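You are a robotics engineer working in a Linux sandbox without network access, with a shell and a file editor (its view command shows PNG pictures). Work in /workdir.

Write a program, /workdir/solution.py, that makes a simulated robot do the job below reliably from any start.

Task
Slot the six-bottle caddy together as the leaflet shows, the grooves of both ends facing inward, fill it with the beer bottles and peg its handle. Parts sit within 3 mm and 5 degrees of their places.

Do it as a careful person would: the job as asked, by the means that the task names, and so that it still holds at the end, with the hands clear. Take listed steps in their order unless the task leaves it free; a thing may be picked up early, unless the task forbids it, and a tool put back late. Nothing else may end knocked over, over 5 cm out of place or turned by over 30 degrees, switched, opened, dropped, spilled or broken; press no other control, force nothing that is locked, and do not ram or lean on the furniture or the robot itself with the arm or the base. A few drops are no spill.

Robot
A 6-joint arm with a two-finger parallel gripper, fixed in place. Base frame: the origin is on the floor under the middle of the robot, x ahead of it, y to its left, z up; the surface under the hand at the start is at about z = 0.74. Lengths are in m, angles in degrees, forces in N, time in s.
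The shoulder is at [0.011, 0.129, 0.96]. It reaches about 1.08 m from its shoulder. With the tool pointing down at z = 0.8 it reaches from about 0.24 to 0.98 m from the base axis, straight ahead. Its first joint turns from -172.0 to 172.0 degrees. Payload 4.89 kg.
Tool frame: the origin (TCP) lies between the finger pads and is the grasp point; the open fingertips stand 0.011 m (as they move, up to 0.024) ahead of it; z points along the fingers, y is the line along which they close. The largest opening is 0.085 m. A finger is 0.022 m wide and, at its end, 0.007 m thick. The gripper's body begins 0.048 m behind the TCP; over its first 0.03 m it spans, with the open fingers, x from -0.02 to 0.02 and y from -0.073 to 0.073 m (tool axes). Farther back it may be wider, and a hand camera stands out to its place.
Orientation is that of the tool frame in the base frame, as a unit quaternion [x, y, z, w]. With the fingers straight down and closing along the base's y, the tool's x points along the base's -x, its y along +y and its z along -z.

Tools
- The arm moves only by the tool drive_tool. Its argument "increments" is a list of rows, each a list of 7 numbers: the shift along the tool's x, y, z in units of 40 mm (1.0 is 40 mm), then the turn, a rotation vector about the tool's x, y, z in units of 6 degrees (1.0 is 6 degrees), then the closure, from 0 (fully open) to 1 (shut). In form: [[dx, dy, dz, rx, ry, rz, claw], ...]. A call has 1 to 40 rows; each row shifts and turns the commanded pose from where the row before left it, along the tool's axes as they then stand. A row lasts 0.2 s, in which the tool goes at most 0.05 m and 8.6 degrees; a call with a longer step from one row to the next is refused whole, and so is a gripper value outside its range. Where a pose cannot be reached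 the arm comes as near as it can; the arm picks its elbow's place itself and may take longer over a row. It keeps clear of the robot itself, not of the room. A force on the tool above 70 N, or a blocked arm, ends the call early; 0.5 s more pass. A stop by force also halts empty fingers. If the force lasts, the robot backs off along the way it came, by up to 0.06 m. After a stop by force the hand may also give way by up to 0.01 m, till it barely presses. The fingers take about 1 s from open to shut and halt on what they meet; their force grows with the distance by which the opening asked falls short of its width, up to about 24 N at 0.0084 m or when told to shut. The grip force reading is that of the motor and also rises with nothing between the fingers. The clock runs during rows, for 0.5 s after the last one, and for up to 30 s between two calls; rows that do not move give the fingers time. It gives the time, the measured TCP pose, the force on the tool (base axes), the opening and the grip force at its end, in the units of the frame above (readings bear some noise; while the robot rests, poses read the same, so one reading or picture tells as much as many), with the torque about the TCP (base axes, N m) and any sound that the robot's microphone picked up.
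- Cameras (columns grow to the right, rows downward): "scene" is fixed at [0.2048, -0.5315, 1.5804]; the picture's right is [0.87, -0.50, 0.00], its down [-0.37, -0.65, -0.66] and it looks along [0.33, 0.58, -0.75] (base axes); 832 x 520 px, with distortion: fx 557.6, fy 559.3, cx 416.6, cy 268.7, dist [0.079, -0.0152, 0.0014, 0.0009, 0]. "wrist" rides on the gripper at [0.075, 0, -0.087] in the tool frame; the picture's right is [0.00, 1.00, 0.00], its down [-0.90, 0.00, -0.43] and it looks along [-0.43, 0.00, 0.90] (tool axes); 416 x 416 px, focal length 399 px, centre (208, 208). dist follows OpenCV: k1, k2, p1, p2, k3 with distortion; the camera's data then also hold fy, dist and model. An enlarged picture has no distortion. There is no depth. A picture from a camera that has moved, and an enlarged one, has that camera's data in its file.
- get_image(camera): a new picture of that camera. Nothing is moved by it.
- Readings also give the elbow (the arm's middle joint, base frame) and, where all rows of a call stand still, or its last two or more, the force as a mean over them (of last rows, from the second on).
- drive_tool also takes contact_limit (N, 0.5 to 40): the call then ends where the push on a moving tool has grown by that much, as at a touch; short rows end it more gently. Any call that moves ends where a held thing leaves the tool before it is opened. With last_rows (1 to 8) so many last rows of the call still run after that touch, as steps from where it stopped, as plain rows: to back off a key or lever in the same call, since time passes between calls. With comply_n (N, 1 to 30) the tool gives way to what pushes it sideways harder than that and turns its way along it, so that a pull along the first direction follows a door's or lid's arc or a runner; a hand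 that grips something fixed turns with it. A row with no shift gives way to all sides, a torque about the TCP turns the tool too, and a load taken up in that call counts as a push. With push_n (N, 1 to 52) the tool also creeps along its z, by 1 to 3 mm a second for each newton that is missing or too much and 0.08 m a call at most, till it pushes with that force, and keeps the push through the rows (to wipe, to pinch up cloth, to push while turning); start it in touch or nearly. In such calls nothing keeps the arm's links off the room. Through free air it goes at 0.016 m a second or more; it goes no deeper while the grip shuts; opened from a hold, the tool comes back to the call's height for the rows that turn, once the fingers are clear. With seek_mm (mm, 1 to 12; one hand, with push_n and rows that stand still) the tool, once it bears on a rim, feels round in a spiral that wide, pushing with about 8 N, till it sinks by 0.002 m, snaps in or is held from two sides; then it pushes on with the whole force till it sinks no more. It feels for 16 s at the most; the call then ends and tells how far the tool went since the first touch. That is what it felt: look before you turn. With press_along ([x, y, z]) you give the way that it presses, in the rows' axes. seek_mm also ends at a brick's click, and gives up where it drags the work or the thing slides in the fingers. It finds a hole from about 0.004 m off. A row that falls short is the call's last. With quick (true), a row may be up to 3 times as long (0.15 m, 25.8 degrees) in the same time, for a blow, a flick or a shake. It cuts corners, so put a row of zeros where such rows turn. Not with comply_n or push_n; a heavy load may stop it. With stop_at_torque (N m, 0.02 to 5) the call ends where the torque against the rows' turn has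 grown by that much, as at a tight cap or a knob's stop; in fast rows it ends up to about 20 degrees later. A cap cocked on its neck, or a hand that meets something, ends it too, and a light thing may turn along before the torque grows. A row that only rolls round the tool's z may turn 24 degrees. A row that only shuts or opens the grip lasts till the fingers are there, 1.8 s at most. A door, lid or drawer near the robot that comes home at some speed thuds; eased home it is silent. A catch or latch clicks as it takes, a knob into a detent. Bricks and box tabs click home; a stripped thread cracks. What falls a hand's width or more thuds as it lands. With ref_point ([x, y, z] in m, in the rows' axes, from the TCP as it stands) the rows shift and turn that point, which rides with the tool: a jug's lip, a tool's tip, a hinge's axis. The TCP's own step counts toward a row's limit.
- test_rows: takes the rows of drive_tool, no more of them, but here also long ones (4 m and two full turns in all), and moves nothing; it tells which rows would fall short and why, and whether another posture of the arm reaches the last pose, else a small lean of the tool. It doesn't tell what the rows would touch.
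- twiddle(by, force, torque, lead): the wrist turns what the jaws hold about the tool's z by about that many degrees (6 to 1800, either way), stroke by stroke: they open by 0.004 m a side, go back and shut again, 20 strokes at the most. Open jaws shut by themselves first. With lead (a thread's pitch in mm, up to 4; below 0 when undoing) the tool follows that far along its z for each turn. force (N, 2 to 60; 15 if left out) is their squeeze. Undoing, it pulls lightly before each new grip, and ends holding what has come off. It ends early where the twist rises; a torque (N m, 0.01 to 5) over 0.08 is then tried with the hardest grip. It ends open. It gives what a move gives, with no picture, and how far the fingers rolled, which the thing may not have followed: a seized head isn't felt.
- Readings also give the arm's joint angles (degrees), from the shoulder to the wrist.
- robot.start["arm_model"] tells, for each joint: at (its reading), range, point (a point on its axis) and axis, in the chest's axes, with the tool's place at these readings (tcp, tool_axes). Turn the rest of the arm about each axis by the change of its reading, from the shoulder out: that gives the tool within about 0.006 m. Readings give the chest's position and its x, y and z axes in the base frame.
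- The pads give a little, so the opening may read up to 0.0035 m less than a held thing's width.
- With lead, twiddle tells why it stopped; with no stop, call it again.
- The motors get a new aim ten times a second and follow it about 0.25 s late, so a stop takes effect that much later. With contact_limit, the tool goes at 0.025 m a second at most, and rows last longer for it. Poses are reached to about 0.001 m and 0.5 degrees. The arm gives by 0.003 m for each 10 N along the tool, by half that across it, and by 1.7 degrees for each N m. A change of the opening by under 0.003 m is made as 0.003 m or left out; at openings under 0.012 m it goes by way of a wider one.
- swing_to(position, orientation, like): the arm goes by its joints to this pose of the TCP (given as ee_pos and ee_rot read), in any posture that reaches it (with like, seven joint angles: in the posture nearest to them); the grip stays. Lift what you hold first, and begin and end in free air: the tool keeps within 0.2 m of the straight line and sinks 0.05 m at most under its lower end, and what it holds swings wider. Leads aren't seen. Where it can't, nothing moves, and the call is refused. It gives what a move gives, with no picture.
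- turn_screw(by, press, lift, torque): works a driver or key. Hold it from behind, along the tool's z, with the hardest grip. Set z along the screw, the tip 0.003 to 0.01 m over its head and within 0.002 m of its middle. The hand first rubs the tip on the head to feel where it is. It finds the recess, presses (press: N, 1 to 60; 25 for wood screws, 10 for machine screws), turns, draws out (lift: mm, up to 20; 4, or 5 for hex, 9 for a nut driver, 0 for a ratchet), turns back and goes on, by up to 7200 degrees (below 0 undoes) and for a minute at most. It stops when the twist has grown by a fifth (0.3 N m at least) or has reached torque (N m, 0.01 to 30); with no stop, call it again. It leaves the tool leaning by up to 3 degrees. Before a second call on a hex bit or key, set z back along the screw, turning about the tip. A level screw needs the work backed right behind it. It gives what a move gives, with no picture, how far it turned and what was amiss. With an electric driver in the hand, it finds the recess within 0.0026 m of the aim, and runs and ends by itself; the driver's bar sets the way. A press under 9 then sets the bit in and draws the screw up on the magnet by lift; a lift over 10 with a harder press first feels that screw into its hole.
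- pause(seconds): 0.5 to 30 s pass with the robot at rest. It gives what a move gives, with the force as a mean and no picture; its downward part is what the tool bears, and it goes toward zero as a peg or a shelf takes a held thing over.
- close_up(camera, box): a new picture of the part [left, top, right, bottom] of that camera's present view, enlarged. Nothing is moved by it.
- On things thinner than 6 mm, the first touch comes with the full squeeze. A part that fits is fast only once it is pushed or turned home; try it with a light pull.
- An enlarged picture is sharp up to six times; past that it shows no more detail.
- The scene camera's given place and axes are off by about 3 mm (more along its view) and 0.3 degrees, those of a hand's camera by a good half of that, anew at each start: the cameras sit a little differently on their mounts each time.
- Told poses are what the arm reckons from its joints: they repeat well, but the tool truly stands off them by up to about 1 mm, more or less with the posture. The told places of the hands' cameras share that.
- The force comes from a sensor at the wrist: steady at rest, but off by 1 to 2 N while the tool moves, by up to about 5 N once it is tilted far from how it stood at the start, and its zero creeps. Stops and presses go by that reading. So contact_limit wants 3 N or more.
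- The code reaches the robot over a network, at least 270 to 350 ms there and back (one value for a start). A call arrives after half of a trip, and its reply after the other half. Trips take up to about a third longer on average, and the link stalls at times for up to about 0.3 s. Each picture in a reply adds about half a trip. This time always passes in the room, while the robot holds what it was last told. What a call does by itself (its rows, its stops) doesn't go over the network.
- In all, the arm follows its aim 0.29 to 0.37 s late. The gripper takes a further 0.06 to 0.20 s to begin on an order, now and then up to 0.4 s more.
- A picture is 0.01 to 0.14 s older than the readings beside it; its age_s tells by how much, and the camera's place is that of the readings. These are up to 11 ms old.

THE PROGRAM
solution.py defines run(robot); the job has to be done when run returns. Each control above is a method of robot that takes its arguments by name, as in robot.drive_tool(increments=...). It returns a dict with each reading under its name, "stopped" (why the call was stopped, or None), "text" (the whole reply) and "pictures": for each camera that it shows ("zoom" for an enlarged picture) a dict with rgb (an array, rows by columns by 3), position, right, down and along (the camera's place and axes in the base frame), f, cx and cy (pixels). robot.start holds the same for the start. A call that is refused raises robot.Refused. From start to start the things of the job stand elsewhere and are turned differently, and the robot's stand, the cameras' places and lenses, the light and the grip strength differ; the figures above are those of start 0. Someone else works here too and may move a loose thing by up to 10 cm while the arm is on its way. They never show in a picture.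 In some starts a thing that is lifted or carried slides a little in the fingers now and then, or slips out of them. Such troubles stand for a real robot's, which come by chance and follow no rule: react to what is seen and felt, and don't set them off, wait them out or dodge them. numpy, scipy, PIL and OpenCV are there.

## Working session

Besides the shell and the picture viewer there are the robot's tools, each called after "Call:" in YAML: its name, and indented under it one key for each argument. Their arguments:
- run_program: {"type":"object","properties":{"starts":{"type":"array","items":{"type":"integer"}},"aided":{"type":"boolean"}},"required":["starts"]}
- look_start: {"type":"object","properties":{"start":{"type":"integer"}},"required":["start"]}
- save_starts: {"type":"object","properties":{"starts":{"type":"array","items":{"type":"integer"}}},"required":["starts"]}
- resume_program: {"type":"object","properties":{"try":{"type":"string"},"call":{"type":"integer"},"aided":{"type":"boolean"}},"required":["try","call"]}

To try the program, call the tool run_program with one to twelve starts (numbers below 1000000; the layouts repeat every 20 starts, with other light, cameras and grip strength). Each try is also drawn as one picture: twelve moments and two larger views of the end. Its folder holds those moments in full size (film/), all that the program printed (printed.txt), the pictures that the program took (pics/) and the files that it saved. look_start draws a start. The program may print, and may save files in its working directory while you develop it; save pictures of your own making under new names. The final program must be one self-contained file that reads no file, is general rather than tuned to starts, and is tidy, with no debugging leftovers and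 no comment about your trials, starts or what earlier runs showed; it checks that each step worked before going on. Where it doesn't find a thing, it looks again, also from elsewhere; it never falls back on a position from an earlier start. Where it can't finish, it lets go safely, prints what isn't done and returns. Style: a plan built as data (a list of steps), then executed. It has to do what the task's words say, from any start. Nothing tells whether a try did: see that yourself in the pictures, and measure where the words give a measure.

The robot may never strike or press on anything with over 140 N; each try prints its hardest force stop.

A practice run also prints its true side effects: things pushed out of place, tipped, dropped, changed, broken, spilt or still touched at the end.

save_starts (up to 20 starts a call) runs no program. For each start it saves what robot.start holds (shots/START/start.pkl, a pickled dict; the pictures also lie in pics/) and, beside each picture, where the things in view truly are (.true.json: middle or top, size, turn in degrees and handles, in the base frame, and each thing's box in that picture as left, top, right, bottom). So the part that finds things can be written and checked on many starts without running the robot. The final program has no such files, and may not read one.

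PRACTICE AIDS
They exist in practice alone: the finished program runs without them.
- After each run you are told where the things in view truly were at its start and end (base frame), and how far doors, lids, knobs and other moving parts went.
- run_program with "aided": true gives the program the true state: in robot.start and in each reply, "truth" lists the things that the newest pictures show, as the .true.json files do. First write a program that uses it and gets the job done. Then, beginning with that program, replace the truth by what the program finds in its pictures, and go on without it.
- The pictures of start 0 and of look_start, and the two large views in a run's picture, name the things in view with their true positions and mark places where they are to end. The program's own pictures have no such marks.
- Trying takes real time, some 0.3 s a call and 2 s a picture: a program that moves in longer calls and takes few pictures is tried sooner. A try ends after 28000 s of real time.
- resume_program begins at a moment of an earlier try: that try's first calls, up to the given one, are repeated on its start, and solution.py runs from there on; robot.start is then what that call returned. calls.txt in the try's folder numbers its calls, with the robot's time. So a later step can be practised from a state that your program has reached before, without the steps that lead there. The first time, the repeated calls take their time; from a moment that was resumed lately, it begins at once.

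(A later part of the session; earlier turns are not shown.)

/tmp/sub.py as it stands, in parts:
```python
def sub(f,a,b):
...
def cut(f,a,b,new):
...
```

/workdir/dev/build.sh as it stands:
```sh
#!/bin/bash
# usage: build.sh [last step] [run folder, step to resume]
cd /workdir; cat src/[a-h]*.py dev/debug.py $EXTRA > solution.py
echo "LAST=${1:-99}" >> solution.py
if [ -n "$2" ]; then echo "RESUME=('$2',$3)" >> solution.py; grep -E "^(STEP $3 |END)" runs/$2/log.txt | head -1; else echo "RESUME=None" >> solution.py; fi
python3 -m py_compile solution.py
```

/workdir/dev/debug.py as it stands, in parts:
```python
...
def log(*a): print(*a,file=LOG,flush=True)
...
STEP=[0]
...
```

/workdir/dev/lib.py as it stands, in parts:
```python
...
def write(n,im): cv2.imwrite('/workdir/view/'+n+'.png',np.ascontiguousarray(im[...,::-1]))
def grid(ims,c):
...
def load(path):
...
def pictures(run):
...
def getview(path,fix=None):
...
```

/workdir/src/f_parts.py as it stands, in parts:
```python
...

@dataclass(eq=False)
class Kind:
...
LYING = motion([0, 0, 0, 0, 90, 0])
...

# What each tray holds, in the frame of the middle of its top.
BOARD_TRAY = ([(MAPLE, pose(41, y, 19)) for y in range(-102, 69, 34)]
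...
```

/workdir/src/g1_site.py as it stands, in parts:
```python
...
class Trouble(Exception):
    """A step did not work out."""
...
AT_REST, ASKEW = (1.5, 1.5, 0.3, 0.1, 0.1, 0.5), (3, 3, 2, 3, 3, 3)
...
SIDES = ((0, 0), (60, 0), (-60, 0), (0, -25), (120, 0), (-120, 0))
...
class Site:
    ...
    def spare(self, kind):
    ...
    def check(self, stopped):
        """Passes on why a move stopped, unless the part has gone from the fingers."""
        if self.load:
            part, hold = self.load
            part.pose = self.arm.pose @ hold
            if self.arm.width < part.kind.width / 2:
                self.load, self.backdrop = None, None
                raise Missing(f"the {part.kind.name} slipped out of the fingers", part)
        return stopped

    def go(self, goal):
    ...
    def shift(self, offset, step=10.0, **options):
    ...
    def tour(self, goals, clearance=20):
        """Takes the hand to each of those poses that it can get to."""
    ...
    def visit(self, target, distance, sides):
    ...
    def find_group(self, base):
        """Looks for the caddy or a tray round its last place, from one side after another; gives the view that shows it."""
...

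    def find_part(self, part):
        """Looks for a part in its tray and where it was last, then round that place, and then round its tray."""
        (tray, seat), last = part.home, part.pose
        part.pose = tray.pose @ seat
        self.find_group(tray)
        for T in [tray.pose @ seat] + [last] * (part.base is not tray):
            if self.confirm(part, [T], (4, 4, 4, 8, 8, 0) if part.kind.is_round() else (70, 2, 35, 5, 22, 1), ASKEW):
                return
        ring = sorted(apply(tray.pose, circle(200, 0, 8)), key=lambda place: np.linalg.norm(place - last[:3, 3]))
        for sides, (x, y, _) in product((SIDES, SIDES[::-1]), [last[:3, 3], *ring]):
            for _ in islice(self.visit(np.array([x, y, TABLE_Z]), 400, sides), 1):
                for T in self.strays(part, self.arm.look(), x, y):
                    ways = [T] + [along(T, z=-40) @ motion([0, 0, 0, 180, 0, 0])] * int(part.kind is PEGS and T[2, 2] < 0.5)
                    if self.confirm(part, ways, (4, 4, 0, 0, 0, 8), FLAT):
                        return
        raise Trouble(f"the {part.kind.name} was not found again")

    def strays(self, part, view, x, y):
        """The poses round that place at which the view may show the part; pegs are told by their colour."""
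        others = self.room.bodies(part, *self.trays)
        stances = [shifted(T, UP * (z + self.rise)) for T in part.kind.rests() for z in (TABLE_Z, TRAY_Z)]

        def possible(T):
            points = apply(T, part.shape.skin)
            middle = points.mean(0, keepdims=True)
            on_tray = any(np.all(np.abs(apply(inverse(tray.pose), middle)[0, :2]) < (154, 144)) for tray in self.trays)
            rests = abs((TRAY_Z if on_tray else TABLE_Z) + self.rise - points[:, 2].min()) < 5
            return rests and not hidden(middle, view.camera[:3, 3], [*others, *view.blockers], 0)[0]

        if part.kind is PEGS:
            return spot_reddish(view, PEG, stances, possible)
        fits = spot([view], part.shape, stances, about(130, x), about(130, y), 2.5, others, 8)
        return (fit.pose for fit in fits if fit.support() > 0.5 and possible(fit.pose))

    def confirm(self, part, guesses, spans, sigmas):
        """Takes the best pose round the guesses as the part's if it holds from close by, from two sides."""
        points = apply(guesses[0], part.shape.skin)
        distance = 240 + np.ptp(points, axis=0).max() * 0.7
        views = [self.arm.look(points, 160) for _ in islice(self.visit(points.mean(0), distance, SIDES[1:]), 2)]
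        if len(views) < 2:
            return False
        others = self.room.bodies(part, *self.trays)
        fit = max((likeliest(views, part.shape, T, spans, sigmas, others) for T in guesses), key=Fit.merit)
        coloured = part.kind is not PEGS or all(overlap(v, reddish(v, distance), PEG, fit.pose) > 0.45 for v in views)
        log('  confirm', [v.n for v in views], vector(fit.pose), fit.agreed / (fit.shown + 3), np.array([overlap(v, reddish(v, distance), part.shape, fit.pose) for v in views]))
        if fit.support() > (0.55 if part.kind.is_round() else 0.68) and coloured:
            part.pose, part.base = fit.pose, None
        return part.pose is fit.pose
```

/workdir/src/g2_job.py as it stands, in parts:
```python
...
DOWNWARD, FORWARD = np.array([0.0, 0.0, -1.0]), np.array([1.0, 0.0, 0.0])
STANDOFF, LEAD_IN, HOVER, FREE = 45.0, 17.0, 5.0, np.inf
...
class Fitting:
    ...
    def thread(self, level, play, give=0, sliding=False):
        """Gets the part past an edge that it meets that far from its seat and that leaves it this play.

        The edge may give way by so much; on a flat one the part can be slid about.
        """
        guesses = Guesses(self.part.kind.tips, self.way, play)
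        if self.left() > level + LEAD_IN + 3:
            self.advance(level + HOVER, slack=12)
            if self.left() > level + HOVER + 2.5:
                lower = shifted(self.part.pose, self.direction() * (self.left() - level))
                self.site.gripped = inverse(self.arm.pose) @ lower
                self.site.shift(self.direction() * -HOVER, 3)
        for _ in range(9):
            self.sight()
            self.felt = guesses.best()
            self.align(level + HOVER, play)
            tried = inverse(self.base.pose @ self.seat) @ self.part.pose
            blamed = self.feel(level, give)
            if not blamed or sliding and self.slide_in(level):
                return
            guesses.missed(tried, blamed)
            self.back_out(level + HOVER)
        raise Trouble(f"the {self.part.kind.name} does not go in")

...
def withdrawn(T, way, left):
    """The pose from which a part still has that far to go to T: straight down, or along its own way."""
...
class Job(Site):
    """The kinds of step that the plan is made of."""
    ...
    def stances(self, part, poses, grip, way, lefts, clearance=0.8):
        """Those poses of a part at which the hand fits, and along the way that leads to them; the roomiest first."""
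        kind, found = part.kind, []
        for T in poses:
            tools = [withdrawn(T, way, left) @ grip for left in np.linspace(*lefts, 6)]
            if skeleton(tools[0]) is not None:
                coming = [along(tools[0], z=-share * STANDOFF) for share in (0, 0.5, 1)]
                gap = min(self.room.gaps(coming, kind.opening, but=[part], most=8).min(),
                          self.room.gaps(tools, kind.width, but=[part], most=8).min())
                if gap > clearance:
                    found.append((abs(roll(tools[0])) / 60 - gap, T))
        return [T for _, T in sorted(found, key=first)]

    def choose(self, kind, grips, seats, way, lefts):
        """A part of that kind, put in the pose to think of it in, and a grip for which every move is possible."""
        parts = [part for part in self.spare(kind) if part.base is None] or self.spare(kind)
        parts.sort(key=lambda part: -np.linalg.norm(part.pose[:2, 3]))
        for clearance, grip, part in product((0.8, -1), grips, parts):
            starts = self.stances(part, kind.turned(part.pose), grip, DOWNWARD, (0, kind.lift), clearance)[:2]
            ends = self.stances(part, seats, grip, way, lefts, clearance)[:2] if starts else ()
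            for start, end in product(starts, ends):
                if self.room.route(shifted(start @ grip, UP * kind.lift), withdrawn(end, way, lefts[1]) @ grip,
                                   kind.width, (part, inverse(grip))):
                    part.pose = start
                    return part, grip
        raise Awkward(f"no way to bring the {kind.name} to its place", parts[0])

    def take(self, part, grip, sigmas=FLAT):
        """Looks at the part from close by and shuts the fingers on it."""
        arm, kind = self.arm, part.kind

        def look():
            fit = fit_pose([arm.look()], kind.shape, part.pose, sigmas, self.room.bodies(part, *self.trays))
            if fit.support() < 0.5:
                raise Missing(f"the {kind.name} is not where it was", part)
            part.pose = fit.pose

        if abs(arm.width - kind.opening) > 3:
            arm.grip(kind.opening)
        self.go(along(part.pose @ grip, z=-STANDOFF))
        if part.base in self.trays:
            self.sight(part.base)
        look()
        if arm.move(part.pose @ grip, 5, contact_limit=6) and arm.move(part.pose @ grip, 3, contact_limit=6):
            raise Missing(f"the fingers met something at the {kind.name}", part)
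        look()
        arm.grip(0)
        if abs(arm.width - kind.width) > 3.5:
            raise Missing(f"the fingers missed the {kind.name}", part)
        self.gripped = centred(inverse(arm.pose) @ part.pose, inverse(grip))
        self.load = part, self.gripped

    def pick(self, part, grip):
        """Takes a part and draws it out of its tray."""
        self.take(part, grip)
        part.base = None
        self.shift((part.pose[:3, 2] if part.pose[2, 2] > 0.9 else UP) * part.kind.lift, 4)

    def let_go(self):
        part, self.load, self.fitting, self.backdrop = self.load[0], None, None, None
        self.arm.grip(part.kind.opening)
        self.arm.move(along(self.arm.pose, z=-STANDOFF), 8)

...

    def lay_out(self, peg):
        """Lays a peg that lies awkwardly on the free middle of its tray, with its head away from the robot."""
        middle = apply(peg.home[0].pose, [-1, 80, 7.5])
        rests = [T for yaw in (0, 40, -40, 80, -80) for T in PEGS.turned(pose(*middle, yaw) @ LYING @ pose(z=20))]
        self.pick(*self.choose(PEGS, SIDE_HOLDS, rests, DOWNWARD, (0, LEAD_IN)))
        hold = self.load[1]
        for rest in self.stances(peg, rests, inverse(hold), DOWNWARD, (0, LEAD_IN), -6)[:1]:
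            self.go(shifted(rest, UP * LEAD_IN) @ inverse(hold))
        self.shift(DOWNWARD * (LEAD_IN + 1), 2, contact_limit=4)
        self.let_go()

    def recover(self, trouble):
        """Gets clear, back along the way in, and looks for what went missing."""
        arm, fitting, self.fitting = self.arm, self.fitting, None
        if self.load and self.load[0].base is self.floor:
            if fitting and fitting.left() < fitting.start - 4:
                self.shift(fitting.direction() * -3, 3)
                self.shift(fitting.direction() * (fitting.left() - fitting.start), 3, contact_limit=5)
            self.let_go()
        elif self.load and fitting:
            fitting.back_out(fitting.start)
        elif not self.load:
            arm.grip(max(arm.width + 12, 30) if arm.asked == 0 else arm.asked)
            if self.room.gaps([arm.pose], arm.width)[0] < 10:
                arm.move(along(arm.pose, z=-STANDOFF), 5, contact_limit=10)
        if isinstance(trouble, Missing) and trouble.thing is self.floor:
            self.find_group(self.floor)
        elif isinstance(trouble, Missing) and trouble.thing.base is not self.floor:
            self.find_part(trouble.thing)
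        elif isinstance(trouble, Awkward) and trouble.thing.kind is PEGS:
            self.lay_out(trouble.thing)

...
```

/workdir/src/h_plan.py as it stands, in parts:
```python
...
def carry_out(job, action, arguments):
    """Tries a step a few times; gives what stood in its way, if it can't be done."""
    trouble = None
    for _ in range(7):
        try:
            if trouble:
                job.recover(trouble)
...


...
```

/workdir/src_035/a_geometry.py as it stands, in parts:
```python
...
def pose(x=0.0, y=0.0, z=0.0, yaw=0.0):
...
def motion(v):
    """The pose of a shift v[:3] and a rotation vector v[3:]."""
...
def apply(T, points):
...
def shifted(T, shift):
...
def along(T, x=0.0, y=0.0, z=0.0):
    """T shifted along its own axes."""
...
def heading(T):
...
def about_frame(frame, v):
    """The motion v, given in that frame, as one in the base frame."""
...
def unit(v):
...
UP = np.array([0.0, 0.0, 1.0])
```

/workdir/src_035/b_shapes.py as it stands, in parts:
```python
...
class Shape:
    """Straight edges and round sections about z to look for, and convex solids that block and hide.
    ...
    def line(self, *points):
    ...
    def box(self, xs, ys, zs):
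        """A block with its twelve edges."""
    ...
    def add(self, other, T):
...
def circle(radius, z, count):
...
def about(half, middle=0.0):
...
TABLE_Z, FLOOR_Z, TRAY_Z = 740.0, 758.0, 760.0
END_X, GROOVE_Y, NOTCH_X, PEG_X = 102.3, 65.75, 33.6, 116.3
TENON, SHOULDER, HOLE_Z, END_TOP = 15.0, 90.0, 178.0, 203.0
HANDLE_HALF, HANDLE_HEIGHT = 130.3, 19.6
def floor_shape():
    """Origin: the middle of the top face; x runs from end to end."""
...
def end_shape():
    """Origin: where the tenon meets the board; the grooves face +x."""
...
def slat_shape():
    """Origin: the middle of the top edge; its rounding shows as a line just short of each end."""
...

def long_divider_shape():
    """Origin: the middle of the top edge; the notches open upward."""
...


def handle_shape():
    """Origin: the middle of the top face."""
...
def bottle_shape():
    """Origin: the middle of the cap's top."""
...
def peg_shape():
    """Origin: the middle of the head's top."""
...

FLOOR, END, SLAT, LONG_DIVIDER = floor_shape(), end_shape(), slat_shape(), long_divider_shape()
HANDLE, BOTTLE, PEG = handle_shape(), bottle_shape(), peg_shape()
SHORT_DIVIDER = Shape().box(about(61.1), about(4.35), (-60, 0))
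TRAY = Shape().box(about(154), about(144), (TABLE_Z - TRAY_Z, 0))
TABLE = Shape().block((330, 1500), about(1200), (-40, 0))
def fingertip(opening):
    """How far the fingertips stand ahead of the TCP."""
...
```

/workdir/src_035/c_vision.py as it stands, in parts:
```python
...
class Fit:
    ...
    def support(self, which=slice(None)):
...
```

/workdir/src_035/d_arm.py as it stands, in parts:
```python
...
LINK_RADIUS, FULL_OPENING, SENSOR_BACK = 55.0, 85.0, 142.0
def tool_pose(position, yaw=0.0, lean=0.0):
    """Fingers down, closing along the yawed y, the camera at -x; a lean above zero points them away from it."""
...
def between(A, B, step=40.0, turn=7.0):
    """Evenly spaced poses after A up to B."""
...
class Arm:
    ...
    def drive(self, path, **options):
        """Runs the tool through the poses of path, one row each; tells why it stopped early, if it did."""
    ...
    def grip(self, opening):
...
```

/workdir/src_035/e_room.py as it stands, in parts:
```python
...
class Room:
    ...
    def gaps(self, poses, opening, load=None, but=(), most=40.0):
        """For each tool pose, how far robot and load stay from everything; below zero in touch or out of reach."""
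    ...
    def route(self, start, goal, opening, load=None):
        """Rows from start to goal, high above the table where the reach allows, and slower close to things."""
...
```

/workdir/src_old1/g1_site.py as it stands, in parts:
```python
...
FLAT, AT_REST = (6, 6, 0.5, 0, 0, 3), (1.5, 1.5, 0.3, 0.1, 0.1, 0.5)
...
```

```bash
cd /workdir; for r in 034_start81 035_start94 034_start84 034_start89 035_start99; do echo == $r; grep -E "TROUBLE|confirm" runs/$r/log.txt | cut -c1-150 | head -14; done; python3 dev/truth.py 034_start81 "long div" 320 400; python3 dev/truth.py 035_start94 "short div" 410 480
```

```text
== 034_start81
TROUBLE 253 Missing('the maple slat slipped out of the fingers')
  confirm [261, 263] [763.42 421.51 779.46   2.47  -0.11  -0.  ] [0.95 0.86] [0. 0.]
TROUBLE 325 Missing('the long divider slipped out of the fingers')
  confirm [333, 335] [580.86 486.18 794.1    0.82   6.01  89.26] [0.6  0.62] [0. 0.]
  confirm [343, 345] [677.55 335.4  806.26   0.     0.    -0.01] [0.26 0.39] [0. 0.]
  confirm [347, 349] [715.89 335.8  806.38   0.     0.    -0.01] [0.31 0.41] [0. 0.]
  confirm [355, 357] [748.97 263.11 806.36   0.     0.    10.1 ] [0.33 0.42] [0.33 0.33]
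  confirm [361, 363] [781.99 286.5  806.37   0.     0.   175.  ] [0.12 0.47] [0.05 0.09]
  confirm [365, 367] [ 769.97  267.71  806.34   -0.     -0.   -178.11] [0.41 0.4 ] [0.26 0.23]
TROUBLE 380 Trouble('the long divider was not found again')
TROUBLE 388 Missing('the long divider is not where it was')
  confirm [397, 399] [580.5  484.13 796.32   0.85   6.3   89.24] [0.59 0.62] [0. 0.]
  confirm [401, 403] [584.74 519.73 772.31 -21.16  11.84  87.68] [0.75 0.64] [0. 0.]
TROUBLE 403 Awkward('no way to bring the long divider to its place')
== 035_start94
TROUBLE 227 Missing('the maple slat slipped out of the fingers')
  confirm [235, 237] [690.88 365.24 792.17   3.47   0.24  -1.68] [0.79 0.64] [0. 0.]
TROUBLE 243 Missing('the fingers missed the maple slat')
  confirm [252, 254] [689.6  371.5  780.89   1.94   0.09  -1.72] [0.93 0.9 ] [0. 0.]
TROUBLE 414 Missing('the short divider slipped out of the fingers')
  confirm [422, 424] [556.19 415.82 844.19  -6.81  -0.98  88.1 ] [0.58 0.57] [0. 0.]
  confirm [426, 428] [ 576.51  277.11 1081.47   15.71  -11.79   77.  ] [0.49 0.53] [0.   0.06]
  confirm [432, 434] [626.59 287.04 800.57   0.     0.   178.21] [0.3  0.58] [0. 0.]
  confirm [436, 438] [674.25 446.9  820.55   0.     0.   178.26] [0.74 0.18] [0. 0.]
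  confirm [442, 444] [560.4  302.2  800.58   0.     0.    -1.73] [0.54 0.19] [0.01 0.01]
  confirm [446, 448] [ 563.57  299.84  800.6    -0.     -0.   -179.31] [0.43 0.24] [0.01 0.01]
  confirm [452, 454] [650.8  379.3  820.47   0.     0.   178.3 ] [0.75 0.2 ] [0. 0.]
  confirm [456, 458] [651.42 379.67 820.47   0.     0.   178.27] [0.76 0.21] [0. 0.]
  confirm [460, 462] [683.21 405.09 820.79   0.     0.   177.85] [0.36 0.39] [0. 0.]
== 034_start84
TROUBLE 223 Missing('the maple slat slipped out of the fingers')
  confirm [232, 234] [752.27 373.34 779.98  -1.21  -0.04  -0.73] [0.84 0.93] [0. 0.]
TROUBLE 572 Missing('the bottle slipped out of the fingers')
  confirm [581, 583] [ 623.04 -147.39  921.67   -0.08    0.09   -3.7 ] [0.94 0.94] [0.23 0.16]
TROUBLE 749 Missing('the peg is not where it was')
  confirm [757, 759] [669.58 -89.5  790.6   -1.87  -8.05  -2.91] [0.28 0.23] [0. 0.]
  confirm [769, 771] [ 609.53 -377.29  746.3    71.18   68.04  -71.18] [0.96 0.96] [0.94 0.94]
== 034_start89
TROUBLE 215 Missing('the maple slat slipped out of the fingers')
  confirm [224, 226] [762.65 422.14 779.55  -1.05  -0.14   0.43] [0.74 0.93] [0. 0.]
== 035_start99
TROUBLE 179 Missing('the red slat slipped out of the fingers')
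  confirm [188, 190] [659.32 406.26 780.27  -1.8   -0.35  -0.11] [0.81 0.94] [0.9  0.81]
321 long divider (0.585, 0.49, 0.784) -90.0 0
324 long divider (0.584, 0.49, 0.8) -90.0 0
326 long divider (0.666, 0.501, 0.764) -90.0 90
410 short divider (0.702, 0.085, 0.788) -178.0 0
410 short divider (0.553, 0.369, 0.781) -92.0 0
413 short divider (0.553, 0.369, 0.797) -92.0 0
415 short divider (0.528, 0.369, 0.764) -92.0 90
```

```bash
cd /workdir; cat > /tmp/v.py <<'E'
import sys; sys.path.insert(0,'/workdir/dev')
exec(open('/workdir/dev/lib.py').read())
ims=[]
for run,lo in (('034_start81',329),('035_start94',418)):
    P=pictures(run); ns=[k for k in sorted(P) if k>=lo][:3]; print(ns)
    ims+=[cv2.resize(getview(P[k]).rgb,(440,440)) for k in ns]
write('p',grid(ims,3))
E
python3 /tmp/v.py
```

```text
[330, 331, 333]
[419, 420, 422]
```

View /workdir/view/p.png

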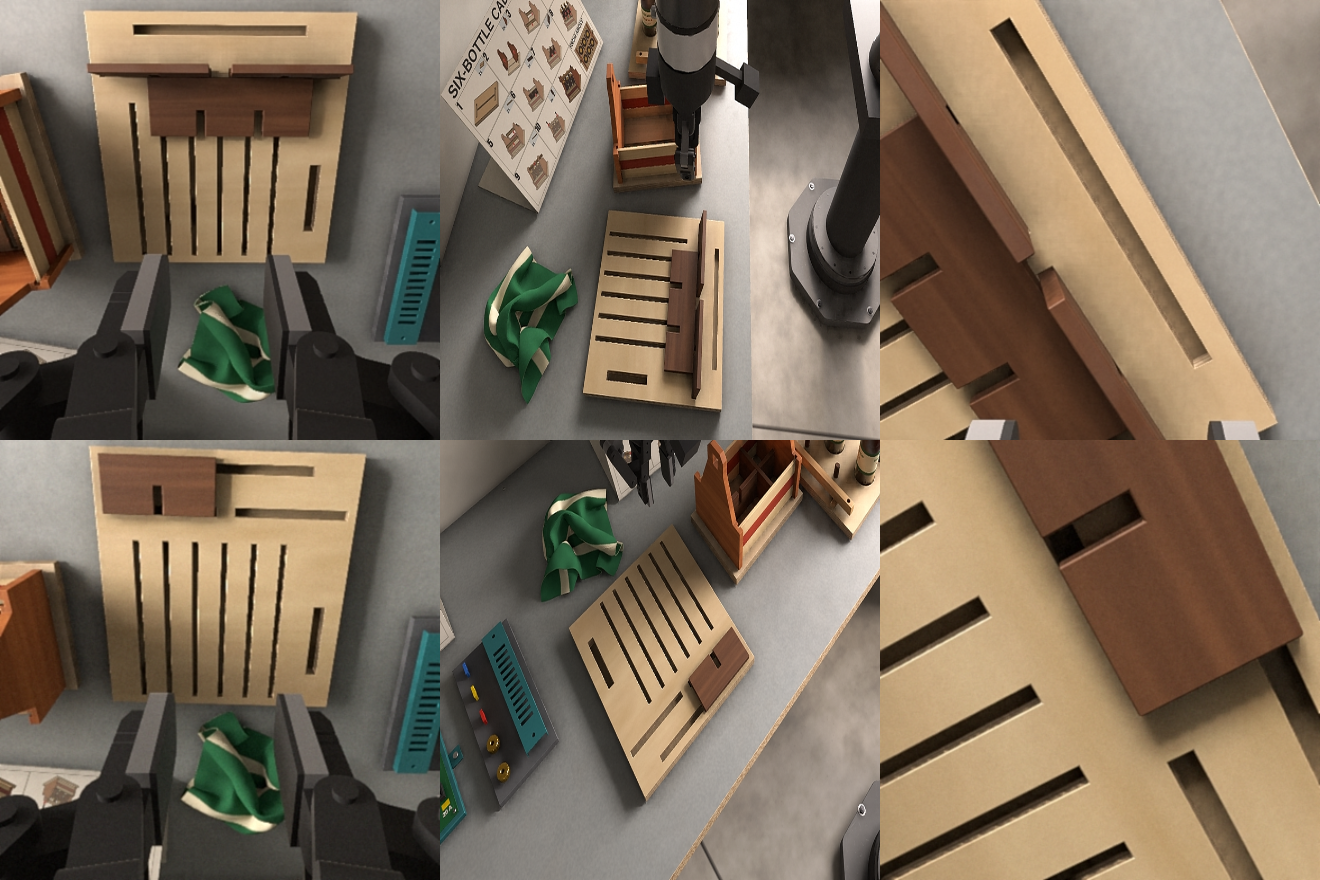

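```bash
cd /workdir; cat > /tmp/e7.py <<'E'
import sys; sys.path.insert(0,'/tmp')
from sub import *
# shapes
cut('b_shapes.py','def long_divider_shape():','def handle_shape','''def divider_shape(half, height, notches, mouth):
    """Origin: the middle of the top edge; the notches, at those x, are 30 deep and open at z = mouth."""
    shape, ys = Shape().box(about(half), about(4.35), (-height, 0)), about(4.35)
    for x in (side for notch in notches for side in about(5.3, notch)):
        shape.line((x, ys[0], -30), (x, ys[0], mouth), (x, ys[1], mouth), (x, ys[1], -30))
    return shape


''')
cut('b_shapes.py','FLOOR, END, SLAT, LONG_DIVIDER =','TRAY = Shape()','''FLOOR, END, SLAT = floor_shape(), end_shape(), slat_shape()
HANDLE, BOTTLE, PEG = handle_shape(), bottle_shape(), peg_shape()
LONG_DIVIDER, SHORT_DIVIDER = divider_shape(92.7, 66, about(NOTCH_X), 0), divider_shape(61.1, 60, [0], -60)
''')
cut('f_parts.py','@dataclass(eq=False)','# What each tray holds','''UPRIGHT, LYING, ON_FACE = np.eye(4), motion([0, 0, 0, 0, 90, 0]), motion([0, 0, 0, 90, 0, 0])
ROUND, LEANS = tuple(range(0, 360, 30)), (0, -15, 15, -28, 28)


@dataclass(eq=False)
class Kind:
    """How one kind of part is handled."""
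    name: str
    shape: Shape
    widths: tuple            # between pads that close along its x, y or z
    margin: float            # by which the fingers are wider as they come and go
    grips: list              # tool poses in the part's frame, the best first
    tips: np.ndarray         # its leading corners
    turns: tuple = (0, 180)  # turns about z that leave the part the same
    lift: float = 16         # takes it clear of its tray
    push: float = 5          # seats it, in N
    slack: float = 10        # by which it may seem short of its seat and yet be past every edge
    fallen: tuple = (ON_FACE,)
    heavy: bool = False      # it would swing in the fingers if it were lifted lying
    side_holds: list = ()    # grips for shifting it where it lies awkwardly

    def width(self, grip):
        return self.widths[np.abs(grip[:3, 1]).argmax()]

    def opening(self, grip):
        return min(self.width(grip) + self.margin, FULL_OPENING)

    def turned(self, T):
        return [T @ pose(yaw=turn) for turn in self.turns]

    def is_round(self):
        return self.turns is ROUND

    def rests(self):
        """The poses, on the level z = 0, in which a stray part can still be taken."""
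        step = 15 if self.shape is PEG else 5
        poses = [pose(yaw=a) @ T for T in self.fallen for a in range(0, 360 // len(self.turns) if T is UPRIGHT else 360, step)]
        return [shifted(T, -UP * apply(T, self.shape.skin)[:, 2].min()) for T in poses]

    def way_out(self, T):
        """The poses that take the part clear from T; a heavy one that lies is first stood on its foot."""
        poses, lying = [T], T[2, 2] < 0.9
        if lying and self.heavy:
            foot = pose(*apply(T, self.tips).mean(0)[:2], apply(T, self.shape.skin)[:, 2].min())
            turn = unit(np.cross(T[:3, 2], UP)) * np.degrees(np.arccos(T[2, 2]))
            poses = [about_frame(foot, [0, 0, 0, *turn * share]) @ T for share in np.linspace(0, 1, 24)]
        return poses[1:] + between(poses[-1], shifted(poses[-1], (UP if lying else T[:3, 2]) * self.lift), 4)


def grips(x, depth, leans, yaws=(0,), beyond=0):
    """Tool poses with the fingertips that deep below the part's origin, or so far beyond."""
    return [along(tool_pose([x, 0, -depth], yaw, lean), z=beyond - fingertip(10)) for lean in leans for yaw in yaws]


def corner_grips(x, z, width, yaws=(0,)):
    """Tool poses that take a lying part there with the pads' lowest corners; they lean the other way once it is upright."""
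    return [pose(yaw=yaw) @ along(tool_pose([x, 0, z], 0, lean), x=11, z=-fingertip(width))
            for lean in (45, 55, 35, 65) for yaw in yaws]


def corners(xs, ys, z):
    return np.array(list(product(xs, ys, [z])), float)


def board(name, shape, thickness, height, margin, grips, half, **handling):
    """A kind of board; where it lies on a face it can be held by its long edges."""
    holds = [inverse(ON_FACE) @ tool_pose([x, height / 2, 1.5 - thickness / 2 + fingertip(height)], yaw)
             for x in (0, -20, 20) for yaw in (0, 180)]
    return Kind(name, shape, (0, thickness, height), margin, grips, corners(about(half), [0], -height),
                side_holds=holds, **handling)


ENDS = Kind("end", END, (12, 50, 0), 22,
            grips(0, 42 - END_TOP, (*LEANS, -40, 40), (90, -90)) + corner_grips(4.5, HOLE_Z, 50, (0, 180)),
            corners([0], about(45), -TENON), (0,), 26, 10, 7.5, (LYING, inverse(LYING)), heavy=True)
MAPLE, RED = (board(name, SLAT, 6, 28, 16, grips(-28, 15, LEANS), 100) for name in ("maple slat", "red slat"))
LONG = board("long divider", LONG_DIVIDER, 9, 66, 17, grips(15, 24, LEANS), 93, push=8, slack=4)
SHORT = board("short divider", SHORT_DIVIDER, 9, 60, 9, grips(20, 12, (-25,)) + grips(-20, 12, (25,)), 40)
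BOTTLES = Kind("bottle", BOTTLE, (26.5, 26.5, 0), 21.5, grips(0, 22, LEANS) + grips(0, 5, (45, -45, 60, -60), beyond=12),
               corners([0], [0], -166), ROUND, 14, 8, fallen=(UPRIGHT, LYING), heavy=True)
HANDLES = Kind("handle", HANDLE, (0, 14.6, 0), 11.4, grips(-22, 15, (25, 12, 0)) + grips(-22, 15, (0, -15), (180,)),
               corners([HANDLE_HALF], [0], -HANDLE_HEIGHT / 2), lift=20, fallen=(UPRIGHT,))
PEGS = Kind("peg", PEG, (13, 13, 0), 15, grips(0, 10, (0,)) + corner_grips(5, -7, 10),
            corners([0], [0], -43.5), ROUND, 26, 12, 7.5, (UPRIGHT, LYING),
            side_holds=[along(tool_pose([5, 0, -22], 0, lean), x=-11, z=-fingertip(10)) @ pose(yaw=turn)
                        for lean in (92, 105, 120) for turn in (0, 180)])
SECOND_HOLDS = grips(HANDLE_HALF - 65, 15, (0, -15, 15), (180,)) + grips(HANDLE_HALF - 65, 15, (15, 0))

''')
sub('g1_site.py','if self.arm.width < part.kind.width / 2:','if self.arm.width < part.kind.width(inverse(hold)) / 2:')
cut('g1_site.py','    def find_part(self, part):','    def strays','''    def find_part(self, part):
        """Looks for a part in its tray and where it was last, then round these places, and then round its tray."""
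        (tray, seat), last = part.home, part.pose
        part.pose = tray.pose @ seat
        self.find_group(tray)
        places = [last] * (part.base is not tray) + [tray.pose @ seat]
        for T in places[::-1]:
            slotted = T[2, 2] > 0.9 and not part.kind.is_round()
            if self.confirm(part, [T], (70, 2, 35, 5, 22, 1) if slotted else (4, 4, 4, 8, 8, 4), ASKEW):
                return
        ring = sorted(apply(tray.pose, circle(200, 0, 8)), key=lambda place: np.linalg.norm(place - last[:3, 3]))
        for sides, (x, y, _) in product((SIDES, SIDES[::-1]), [T[:3, 3] for T in places[::-1]] + ring):
            for _ in islice(self.visit(np.array([x, y, TABLE_Z]), 400, sides), 1):
                for T in self.strays(part, self.arm.look(), x, y):
                    reversed_ = about_frame(pose(*apply(T, part.shape.skin).mean(0)), [0, 0, 0, 0, 0, 180]) @ T
                    if self.confirm(part, [T, reversed_][:1 + (T[2, 2] < 0.5)], (4, 4, 0, 0, 0, 8), FLAT):
                        return
        raise Trouble(f"the {part.kind.name} was not found again")

''')
sub('g1_site.py','''        if fit.support() > (0.55 if part.kind.is_round() else 0.68) and coloured:''','''        sunk = apply(fit.pose, part.shape.skin)[:, 2].min() < TABLE_Z + self.rise - 4
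        if fit.support() > (0.55 if part.kind.is_round() else 0.68) and coloured and not sunk:''')
sub('g2_job.py','''self.room.gaps(coming, kind.opening, but''','''self.room.gaps(coming, kind.opening(grip), but''')
sub('g2_job.py','''self.room.gaps(tools, kind.width, but''','''self.room.gaps(tools, kind.width(grip), but''')
cut('g2_job.py','                if self.room.route(shifted(start @ grip','                    part.pose = start','''                out = [T @ grip for T in kind.way_out(start)]
                if self.room.gaps(out, kind.width(grip), but=[part]).min() > clearance and self.room.route(
                        out[-1], withdrawn(end, way, lefts[1]) @ grip, kind.width(grip), (part, inverse(grip))):
''')
sub('g2_job.py','''        if abs(arm.width - kind.opening) > 3:
            arm.grip(kind.opening)''','''        if abs(arm.width - kind.opening(grip)) > 3:
            arm.grip(kind.opening(grip))''')
sub('g2_job.py','if abs(arm.width - kind.width) > 3.5:','if abs(arm.width - kind.width(grip)) > 3.5:')
sub('g2_job.py','''        self.shift((part.pose[:3, 2] if part.pose[2, 2] > 0.9 else UP) * part.kind.lift, 4)
''','''        tool = inverse(self.gripped)
        self.check(self.arm.drive([T @ tool for T in part.kind.way_out(self.arm.pose @ self.gripped)]))
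''')
sub('g2_job.py','''        part, self.load, self.fitting, self.backdrop = self.load[0], None, None, None
        self.arm.grip(part.kind.opening)''','''        (part, hold), self.load, self.fitting, self.backdrop = self.load, None, None, None
        self.arm.grip(part.kind.opening(inverse(hold)))''')
cut('g2_job.py','    def lay_out(self, peg):','    def recover','''    def perches(self, part):
        """Poses in which a lying part is easy to take: a peg on its tray's free middle, a board across two caps."""
        kind = part.kind
        if kind is PEGS:
            middle = apply(part.home[0].pose, [-1, 80, 7.5])
            return [T for yaw in (0, 40, -40, 80, -80) for T in kind.turned(pose(*middle, yaw) @ LYING @ pose(z=20))]
        (_, thickness, height), caps = kind.widths, [bottle.pose[:3, 3] for bottle in self.spare(BOTTLES)]
        pairs = [pose(*(a + b) / 2, np.degrees(np.arctan2(*(b - a)[1::-1])))
                 for a, b in product(caps, caps) if 60 < np.linalg.norm(b - a) < 110]
        poses = [along(pair, 28 * (kind.shape is SLAT), -height / 2, thickness / 2) @ ON_FACE for pair in pairs]
        return self.stances(part, poses, kind.grips[0], DOWNWARD, (0, kind.lift), 2)

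    def lay_out(self, part):
        """Moves a part that lies awkwardly to where it can be taken properly."""
        rests, holds = self.perches(part), part.kind.side_holds
        if part.kind is not PEGS and not self.can_take(part, part.pose, holds):
            self.drag(part)
        self.pick(*self.choose(part.kind, holds, rests, DOWNWARD, (0, LEAD_IN)))
        hold = self.load[1]
        for rest in self.stances(part, rests, inverse(hold), DOWNWARD, (0, LEAD_IN), -6)[:1]:
            self.go(shifted(rest, UP * LEAD_IN) @ inverse(hold))
        self.shift(DOWNWARD * (LEAD_IN + 1), 2, contact_limit=4)
        self.let_go()

    def can_take(self, part, T, holds):
        return any(self.stances(part, part.kind.turned(T), hold, DOWNWARD, (0, 0), 0) for hold in holds)

    def drag(self, board):
        """Slides a lying board under the shut fingers to where they have room on both its sides."""
        points, ways = apply(board.pose, board.shape.skin), board.pose[:3, [2, 0]].T * [1, 1, 0]
        top = [*points.mean(0)[:2], points[:, 2].max() + fingertip(0) + 10]
        moves = (way * length for way, length in product(ways, (30, -30, 55, -55))
                 if self.can_take(board, shifted(board.pose, way * length), board.kind.side_holds))
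        self.arm.grip(0)
        for move in islice(moves, 1):
            for _ in islice(self.tour((tool_pose(top, heading(board.pose) + turn) for turn in (90, -90)), 3), 1):
                self.shift(DOWNWARD * 14, 2, contact_limit=4)
                self.shift(move, 3, push_n=6)
                self.shift(UP * STANDOFF)
                board.pose = shifted(board.pose, move)
                self.find_part(board)

''')
sub('g2_job.py','isinstance(trouble, Awkward) and trouble.thing.kind is PEGS:','isinstance(trouble, Awkward) and trouble.thing.kind.side_holds and trouble.thing.pose[2, 2] < 0.5:')
sub('h_plan.py','for _ in range(7):','for _ in range(9):')
E
python3 /tmp/e7.py; grep -n "kind.width\b[^(]\|kind.opening\b[^(]" src/*.py; python3 -c "
exec(open('/workdir/dev/lib.py').read())
for k in (ENDS,MAPLE,LONG,SHORT,BOTTLES,HANDLES,PEGS): print(k.name,len(k.rests()),[(k.width(g),k.opening(g)) for g in (k.grips[0],k.grips[-1],*k.side_holds[:1])])"
```

```text
end 144 [(12, 34), (50, 72)]
maple slat 72 [(6, 22), (6, 22), (28, 44)]
long divider 72 [(9, 26), (9, 26), (66, 83)]
short divider 72 [(9, 18), (9, 18), (60, 69)]
bottle 78 [(26.5, 48.0), (26.5, 48.0)]
handle 36 [(14.6, 26.0), (14.6, 26.0)]
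peg 26 [(13, 28), (13, 28), (13, 28)]
```

```bash
cd /workdir; cat > dev/drops.py <<'E'
# ---- practice only: lets parts fall so that the recovery can be tried
_pick=Job.pick; DROPPED=set(); RNG=[]
def pick(s,part,grip):
    _pick(s,part,grip)
    if not RNG: RNG.append(np.random.default_rng(int(s.arm.scene['rgb'].sum())))
    if STEP[0] in DROPS and STEP[0] not in DROPPED:
        DROPPED.add(STEP[0]); r=RNG[0]; v=np.r_[r.normal(size=2)*2.5,r.uniform(10,130)]
        log('DROP',STEP[0],v); s.arm.shift(v,30); s.arm.grip(s.arm.width+5); s.arm.grip(0); s.check(None); log('STILL HELD')
Job.pick=pick
E
echo "DROPS={1,2,3,4}" > /tmp/dr.py; EXTRA="dev/drops.py /tmp/dr.py" dev/build.sh 5; rm -rf runs/034_start8[02-9] runs/034_start9*
```

```text
(no output)
```

Call:
run_program:
  starts: [80,81,82,83,84,85]
  aided: true

```text
start 80: the program ran to its end; ended at 525 s after 229 calls; force stops 0; side effects: none; picture: runs/036_start80/film.png
truly, at the start (base frame, m): caddy floor middle [0.628, 0.085, 0.749], turned -153.0 degrees; caddy end middle [0.632, 0.508, 0.854], turned -90.0 degrees; handle peg middle [0.591, -0.368, 0.762], turned 30.0 degrees; caddy end middle [0.632, -0.336, 0.854], turned 90.0 degrees; maple slat middle [0.614, 0.424, 0.765], turned 0.0 degrees; maple slat middle [0.614, 0.322, 0.765], turned 0.0 degrees; red slat middle [0.614, 0.458, 0.765], turned 0.0 degrees; red slat middle [0.614, 0.356, 0.765], turned 0.0 degrees; maple slat middle [0.614, 0.288, 0.765], turned 0.0 degrees; maple slat middle [0.614, 0.39, 0.765], turned 0.0 degrees; long divider middle [0.435, 0.39, 0.784], turned -90.0 degrees; short divider middle [0.479, 0.463, 0.781], turned -90.0 degrees; short divider middle [0.479, 0.317, 0.781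], turned -90.0 degrees; small beer bottle middle [0.472, -0.192, 0.837], turned -150.0 degrees; small beer bottle middle [0.572, -0.192, 0.837], turned -125.0 degrees; small beer bottle middle [0.672, -0.192, 0.837], turned -100.0 degrees
truly, at the end (base frame, m): caddy floor middle [0.628, 0.085, 0.749], turned -153.0 degrees; caddy end middle [0.719, 0.131, 0.852], turned -153.0 degrees; handle peg middle [0.591, -0.368, 0.762], turned 30.0 degrees; caddy end middle [0.537, 0.038, 0.852], turned 27.0 degrees; maple slat middle [0.658, 0.027, 0.772], turned 27.0 degrees; maple slat middle [0.614, 0.322, 0.765], turned 0.0 degrees; red slat middle [0.614, 0.458, 0.765], turned 0.0 degrees; red slat middle [0.614, 0.356, 0.765], turned 0.0 degrees; maple slat middle [0.614, 0.288, 0.765], turned 0.0 degrees; maple slat middle [0.598, 0.143, 0.772], turned 27.0 degrees; long divider middle [0.435, 0.39, 0.784], turned -90.0 degrees; short divider middle [0.479, 0.463, 0.781], turned -90.0 degrees; short divider middle [0.479, 0.317, 0.781], turned -90.0 degrees; small beer bottle middle [0.472, -0.192, 0.837], turned -150.0 degrees; small beer bottle middle [0.572, -0.192, 0.837], turned -125.0 degrees; small beer bottle middle [0.672, -0.192, 0.837], turned -100.0 degrees
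1 42 the end slipped out of the fingers
2 86 the end slipped out of the fingers
3 138 the maple slat slipped out of the fingers
4 190 the maple slat slipped out of the fingers
done

start 81: the program ran to its end; ended at 1553 s after 475 calls; force stops 0; side effects: none; picture: runs/036_start81/film.png
truly, at the start (base frame, m): caddy floor middle [0.765, 0.198, 0.749], turned -171.0 degrees; caddy end middle [0.782, 0.608, 0.854], turned -90.0 degrees; handle peg middle [0.672, -0.032, 0.766], turned 90.0 degrees; caddy end middle [0.782, -0.236, 0.854], turned 90.0 degrees; handle peg middle [0.772, -0.032, 0.766], turned 90.0 degrees; maple slat middle [0.764, 0.524, 0.765], turned 0.0 degrees; maple slat middle [0.764, 0.422, 0.765], turned 0.0 degrees; red slat middle [0.764, 0.558, 0.765], turned 0.0 degrees; red slat middle [0.764, 0.456, 0.765], turned 0.0 degrees; maple slat middle [0.764, 0.388, 0.765], turned 0.0 degrees; maple slat middle [0.764, 0.49, 0.765], turned 0.0 degrees; long divider middle [0.585, 0.49, 0.784], turned -90.0 degrees; short divider middle [0.629, 0.563, 0.781], turned -90.0 degrees; short divider middle [0.629, 0.417, 0.781], turned -90.0 degrees; small beer bottle middle [0.622, -0.092, 0.837], turned -150.0 degrees; small beer bottle middle [0.722, -0.092, 0.837], turned -125.0 degrees
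truly, at the end (base frame, m): caddy floor middle [0.765, 0.198, 0.749], turned -171.0 degrees; caddy end middle [0.782, 0.608, 0.854], turned -90.0 degrees; handle peg middle [0.672, -0.032, 0.766], turned 90.0 degrees; caddy end middle [0.763, -0.356, 0.765], turned -147.0 degrees; handle peg middle [0.772, -0.032, 0.766], turned 90.0 degrees; maple slat middle [0.764, 0.524, 0.765], turned 0.0 degrees; maple slat middle [0.764, 0.422, 0.765], turned 0.0 degrees; red slat middle [0.764, 0.558, 0.765], turned 0.0 degrees; red slat middle [0.764, 0.456, 0.765], turned 0.0 degrees; maple slat middle [0.764, 0.388, 0.765], turned 0.0 degrees; maple slat middle [0.764, 0.49, 0.765], turned 0.0 degrees; long divider middle [0.585, 0.49, 0.784], turned -90.0 degrees; short divider middle [0.629, 0.563, 0.781], turned -90.0 degrees; short divider middle [0.629, 0.417, 0.781], turned -90.0 degrees; small beer bottle middle [0.622, -0.092, 0.837], turned -150.0 degrees; small beer bottle middle [0.722, -0.092, 0.837], turned -125.0 degrees
1 41 the end slipped out of the fingers
1 136 the end was not found again
1 142 the end is not where it was
1 236 the end was not found again
1 244 the fingers missed the end
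1 359 the end was not found again
1 367 the end is not where it was
1 466 the end was not found again
gave up 1 the end is not where it was

start 82: the program ran to its end; ended at 551 s after 252 calls; force stops 0; side effects: none; picture: runs/036_start82/film.png
truly, at the start (base frame, m): caddy floor middle [0.706, 0.08, 0.749], turned -87.0 degrees; caddy end middle [0.688, 0.504, 0.854], turned -96.0 degrees; handle peg middle [0.551, -0.148, 0.766], turned 92.0 degrees; caddy end middle [0.668, -0.348, 0.854], turned 92.0 degrees; handle peg middle [0.65, -0.145, 0.766], turned 92.0 degrees; maple slat middle [0.661, 0.423, 0.765], turned -6.0 degrees; maple slat middle [0.65, 0.321, 0.765], turned -6.0 degrees; red slat middle [0.665, 0.456, 0.765], turned -6.0 degrees; red slat middle [0.653, 0.355, 0.765], turned -6.0 degrees; maple slat middle [0.646, 0.287, 0.765], turned -6.0 degrees; maple slat middle [0.657, 0.389, 0.765], turned -6.0 degrees; long divider middle [0.479, 0.409, 0.784], turned -96.0 degrees; short divider middle [0.531, 0.476, 0.781], turned -96.0 degrees; short divider middle [0.515, 0.331, 0.781], turned -96.0 degrees; small beer bottle middle [0.503, -0.21, 0.837], turned -148.0 degrees; small beer bottle middle [0.603, -0.207, 0.837], turned -123.0 degrees
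truly, at the end (base frame, m): caddy floor middle [0.707, 0.08, 0.749], turned -87.0 degrees; caddy end middle [0.702, 0.182, 0.852], turned -87.0 degrees; handle peg middle [0.551, -0.148, 0.766], turned 92.0 degrees; caddy end middle [0.712, -0.022, 0.852], turned 93.0 degrees; handle peg middle [0.65, -0.145, 0.766], turned 92.0 degrees; maple slat middle [0.773, 0.083, 0.772], turned -87.0 degrees; maple slat middle [0.65, 0.321, 0.765], turned -6.0 degrees; red slat middle [0.665, 0.456, 0.765], turned -6.0 degrees; red slat middle [0.653, 0.355, 0.765], turned -6.0 degrees; maple slat middle [0.646, 0.287, 0.765], turned -6.0 degrees; maple slat middle [0.66, 0.401, 0.763], turned -7.0 degrees; long divider middle [0.479, 0.409, 0.784], turned -96.0 degrees; short divider middle [0.531, 0.476, 0.781], turned -96.0 degrees; short divider middle [0.515, 0.331, 0.781], turned -96.0 degrees; small beer bottle middle [0.503, -0.21, 0.837], turned -148.0 degrees; small beer bottle middle [0.603, -0.207, 0.837], turned -123.0 degrees
1 42 the end slipped out of the fingers
2 87 the end slipped out of the fingers
3 149 the maple slat slipped out of the fingers
4 193 the maple slat slipped out of the fingers
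4 221 no way to bring the maple slat to its place
4 225 no way to bring the maple slat to its place
4 229 no way to bring the maple slat to its place
4 233 no way to bring the maple slat to its place
4 237 no way to bring the maple slat to its place
4 241 no way to bring the maple slat to its place
4 245 no way to bring the maple slat to its place
gave up 4 no way to bring the maple slat to its place

start 83: the program ran to its end; ended at 711 s after 308 calls; force stops 0; side effects: none; picture: runs/036_start83/film.png
truly, at the start (base frame, m): caddy floor middle [0.653, 0.07, 0.749], turned -164.0 degrees; caddy end middle [0.704, 0.507, 0.854], turned -94.0 degrees; handle peg middle [0.572, -0.14, 0.766], turned 92.0 degrees; caddy end middle [0.688, -0.34, 0.854], turned 92.0 degrees; handle peg middle [0.672, -0.137, 0.766], turned 92.0 degrees; maple slat middle [0.68, 0.425, 0.765], turned -4.0 degrees; maple slat middle [0.673, 0.323, 0.765], turned -4.0 degrees; red slat middle [0.683, 0.458, 0.765], turned -4.0 degrees; red slat middle [0.675, 0.357, 0.765], turned -4.0 degrees; maple slat middle [0.67, 0.289, 0.765], turned -4.0 degrees; maple slat middle [0.678, 0.391, 0.765], turned -4.0 degrees; long divider middle [0.499, 0.403, 0.784], turned -94.0 degrees; short divider middle [0.548, 0.473, 0.781], turned -94.0 degrees; short divider middle [0.538, 0.327, 0.781], turned -94.0 degrees; small beer bottle middle [0.524, -0.201, 0.837], turned -148.0 degrees; small beer bottle middle [0.624, -0.198, 0.837], turned -123.0 degrees
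truly, at the end (base frame, m): caddy floor middle [0.653, 0.07, 0.749], turned -164.0 degrees; caddy end middle [0.752, 0.098, 0.852], turned -164.0 degrees; handle peg middle [0.572, -0.14, 0.766], turned 92.0 degrees; caddy end middle [0.555, 0.042, 0.852], turned 16.0 degrees; handle peg middle [0.672, -0.137, 0.766], turned 92.0 degrees; maple slat middle [0.673, 0.008, 0.772], turned 16.0 degrees; maple slat middle [0.673, 0.323, 0.765], turned -4.0 degrees; red slat middle [0.683, 0.458, 0.765], turned -4.0 degrees; red slat middle [0.675, 0.357, 0.765], turned -4.0 degrees; maple slat middle [0.67, 0.289, 0.765], turned -4.0 degrees; maple slat middle [0.679, 0.401, 0.763], turned -4.0 degrees; long divider middle [0.499, 0.403, 0.784], turned -94.0 degrees; short divider middle [0.548, 0.473, 0.781], turned -94.0 degrees; short divider middle [0.538, 0.327, 0.781], turned -94.0 degrees; small beer bottle middle [0.524, -0.201, 0.837], turned -148.0 degrees; small beer bottle middle [0.624, -0.198, 0.837], turned -123.0 degrees
1 42 the end slipped out of the fingers
1 91 the end was not found again
2 156 the end caught on its way
3 185 the maple slat slipped out of the fingers
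4 241 the maple slat slipped out of the fingers
4 261 no way to bring the maple slat to its place
4 270 the fingers met something at the maple slat
4 285 no way to bring the maple slat to its place
4 289 no way to bring the maple slat to its place
4 293 no way to bring the maple slat to its place
4 297 no way to bring the maple slat to its place
4 301 no way to bring the maple slat to its place
gave up 4 no way to bring the maple slat to its place

start 84: the program ran to its end; ended at 794 s after 258 calls; force stops 0; side effects: none; picture: runs/036_start84/film.png
truly, at the start (base frame, m): caddy floor middle [0.748, 0.14, 0.749], turned -88.0 degrees; caddy end middle [0.773, 0.559, 0.854], turned -91.0 degrees; handle peg middle [0.61, -0.356, 0.746], turned 178.0 degrees; caddy end middle [0.776, -0.299, 0.854], turned 87.0 degrees; handle peg middle [0.776, -0.095, 0.766], turned 87.0 degrees; maple slat middle [0.754, 0.476, 0.765], turned -1.0 degrees; maple slat middle [0.752, 0.374, 0.765], turned -1.0 degrees; red slat middle [0.754, 0.51, 0.765], turned -1.0 degrees; red slat middle [0.753, 0.408, 0.765], turned -1.0 degrees; maple slat middle [0.752, 0.34, 0.765], turned -1.0 degrees; maple slat middle [0.753, 0.442, 0.765], turned -1.0 degrees; long divider middle [0.574, 0.444, 0.784], turned -91.0 degrees; short divider middle [0.619, 0.516, 0.781], turned -91.0 degrees; short divider middle [0.617, 0.37, 0.781], turned -91.0 degrees; small beer bottle middle [0.623, -0.147, 0.837], turned -153.0 degrees; small beer bottle middle [0.723, -0.152, 0.837], turned -128.0 degrees
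truly, at the end (base frame, m): caddy floor middle [0.748, 0.14, 0.749], turned -88.0 degrees; caddy end middle [0.768, 0.439, 0.785], turned -160.0 degrees; handle peg middle [0.61, -0.356, 0.746], turned 178.0 degrees; caddy end middle [0.744, 0.242, 0.852], turned -87.0 degrees; handle peg middle [0.776, -0.095, 0.766], turned 87.0 degrees; maple slat middle [0.754, 0.476, 0.765], turned -1.0 degrees; maple slat middle [0.752, 0.372, 0.765], turned -1.0 degrees; red slat middle [0.755, 0.508, 0.765], turned -1.0 degrees; red slat middle [0.753, 0.408, 0.765], turned -1.0 degrees; maple slat middle [0.752, 0.34, 0.765], turned -1.0 degrees; maple slat middle [0.753, 0.442, 0.765], turned -1.0 degrees; long divider middle [0.574, 0.444, 0.784], turned -91.0 degrees; short divider middle [0.619, 0.516, 0.781], turned -91.0 degrees; short divider middle [0.617, 0.37, 0.781], turned -91.0 degrees; small beer bottle middle [0.623, -0.147, 0.837], turned -153.0 degrees; small beer bottle middle [0.723, -0.152, 0.837], turned -128.0 degrees
1 40 the end slipped out of the fingers
2 87 the end slipped out of the fingers
2 130 the end was not found again
2 137 the end is not where it was
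2 167 the end was not found again
2 173 the end is not where it was
2 207 the end was not found again
2 213 the end is not where it was
2 248 the end was not found again
gave up 2 the end is not where it was

start 85: the program ran to its end; ended at 1077 s after 342 calls; force stops 0; side effects: none; picture: runs/036_start85/film.png
truly, at the start (base frame, m): caddy floor middle [0.758, 0.101, 0.749], turned 2.0 degrees; caddy end middle [0.82, 0.503, 0.854], turned -95.0 degrees; handle peg middle [0.631, -0.149, 0.766], turned 96.0 degrees; caddy end middle [0.762, -0.34, 0.854], turned 96.0 degrees; handle peg middle [0.884, -0.269, 0.762], turned 107.0 degrees; maple slat middle [0.794, 0.421, 0.765], turned -5.0 degrees; maple slat middle [0.785, 0.319, 0.765], turned -5.0 degrees; red slat middle [0.797, 0.454, 0.765], turned -5.0 degrees; red slat middle [0.788, 0.353, 0.765], turned -5.0 degrees; maple slat middle [0.781, 0.285, 0.765], turned -5.0 degrees; maple slat middle [0.791, 0.387, 0.765], turned -5.0 degrees; long divider middle [0.613, 0.403, 0.784], turned -95.0 degrees; short divider middle [0.663, 0.472, 0.781], turned -95.0 degrees; short divider middle [0.65, 0.326, 0.781], turned -95.0 degrees; small beer bottle middle [0.588, -0.214, 0.837], turned -144.0 degrees; small beer bottle middle [0.687, -0.203, 0.837], turned -119.0 degrees
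truly, at the end (base frame, m): caddy floor middle [0.758, 0.101, 0.749], turned 2.0 degrees; caddy end middle [0.805, 0.389, 0.785], turned -109.0 degrees; handle peg middle [0.631, -0.149, 0.766], turned 96.0 degrees; caddy end middle [0.86, 0.104, 0.852], turned -178.0 degrees; handle peg middle [0.884, -0.269, 0.762], turned 107.0 degrees; maple slat middle [0.794, 0.421, 0.765], turned -5.0 degrees; maple slat middle [0.784, 0.317, 0.765], turned -5.0 degrees; red slat middle [0.797, 0.453, 0.765], turned -5.0 degrees; red slat middle [0.788, 0.353, 0.765], turned -5.0 degrees; maple slat middle [0.781, 0.285, 0.765], turned -5.0 degrees; maple slat middle [0.791, 0.387, 0.765], turned -5.0 degrees; long divider middle [0.613, 0.403, 0.784], turned -95.0 degrees; short divider middle [0.663, 0.472, 0.781], turned -95.0 degrees; short divider middle [0.65, 0.326, 0.781], turned -95.0 degrees; small beer bottle middle [0.588, -0.214, 0.837], turned -144.0 degrees; small beer bottle middle [0.687, -0.203, 0.837], turned -119.0 degrees
1 40 the end slipped out of the fingers
2 86 the end slipped out of the fingers
2 134 the end was not found again
2 144 the fingers missed the end
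2 195 the end was not found again
2 205 the fingers missed the end
2 261 the end was not found again
2 271 the fingers missed the end
2 331 the end was not found again
gave up 2 the end is not where it was
```

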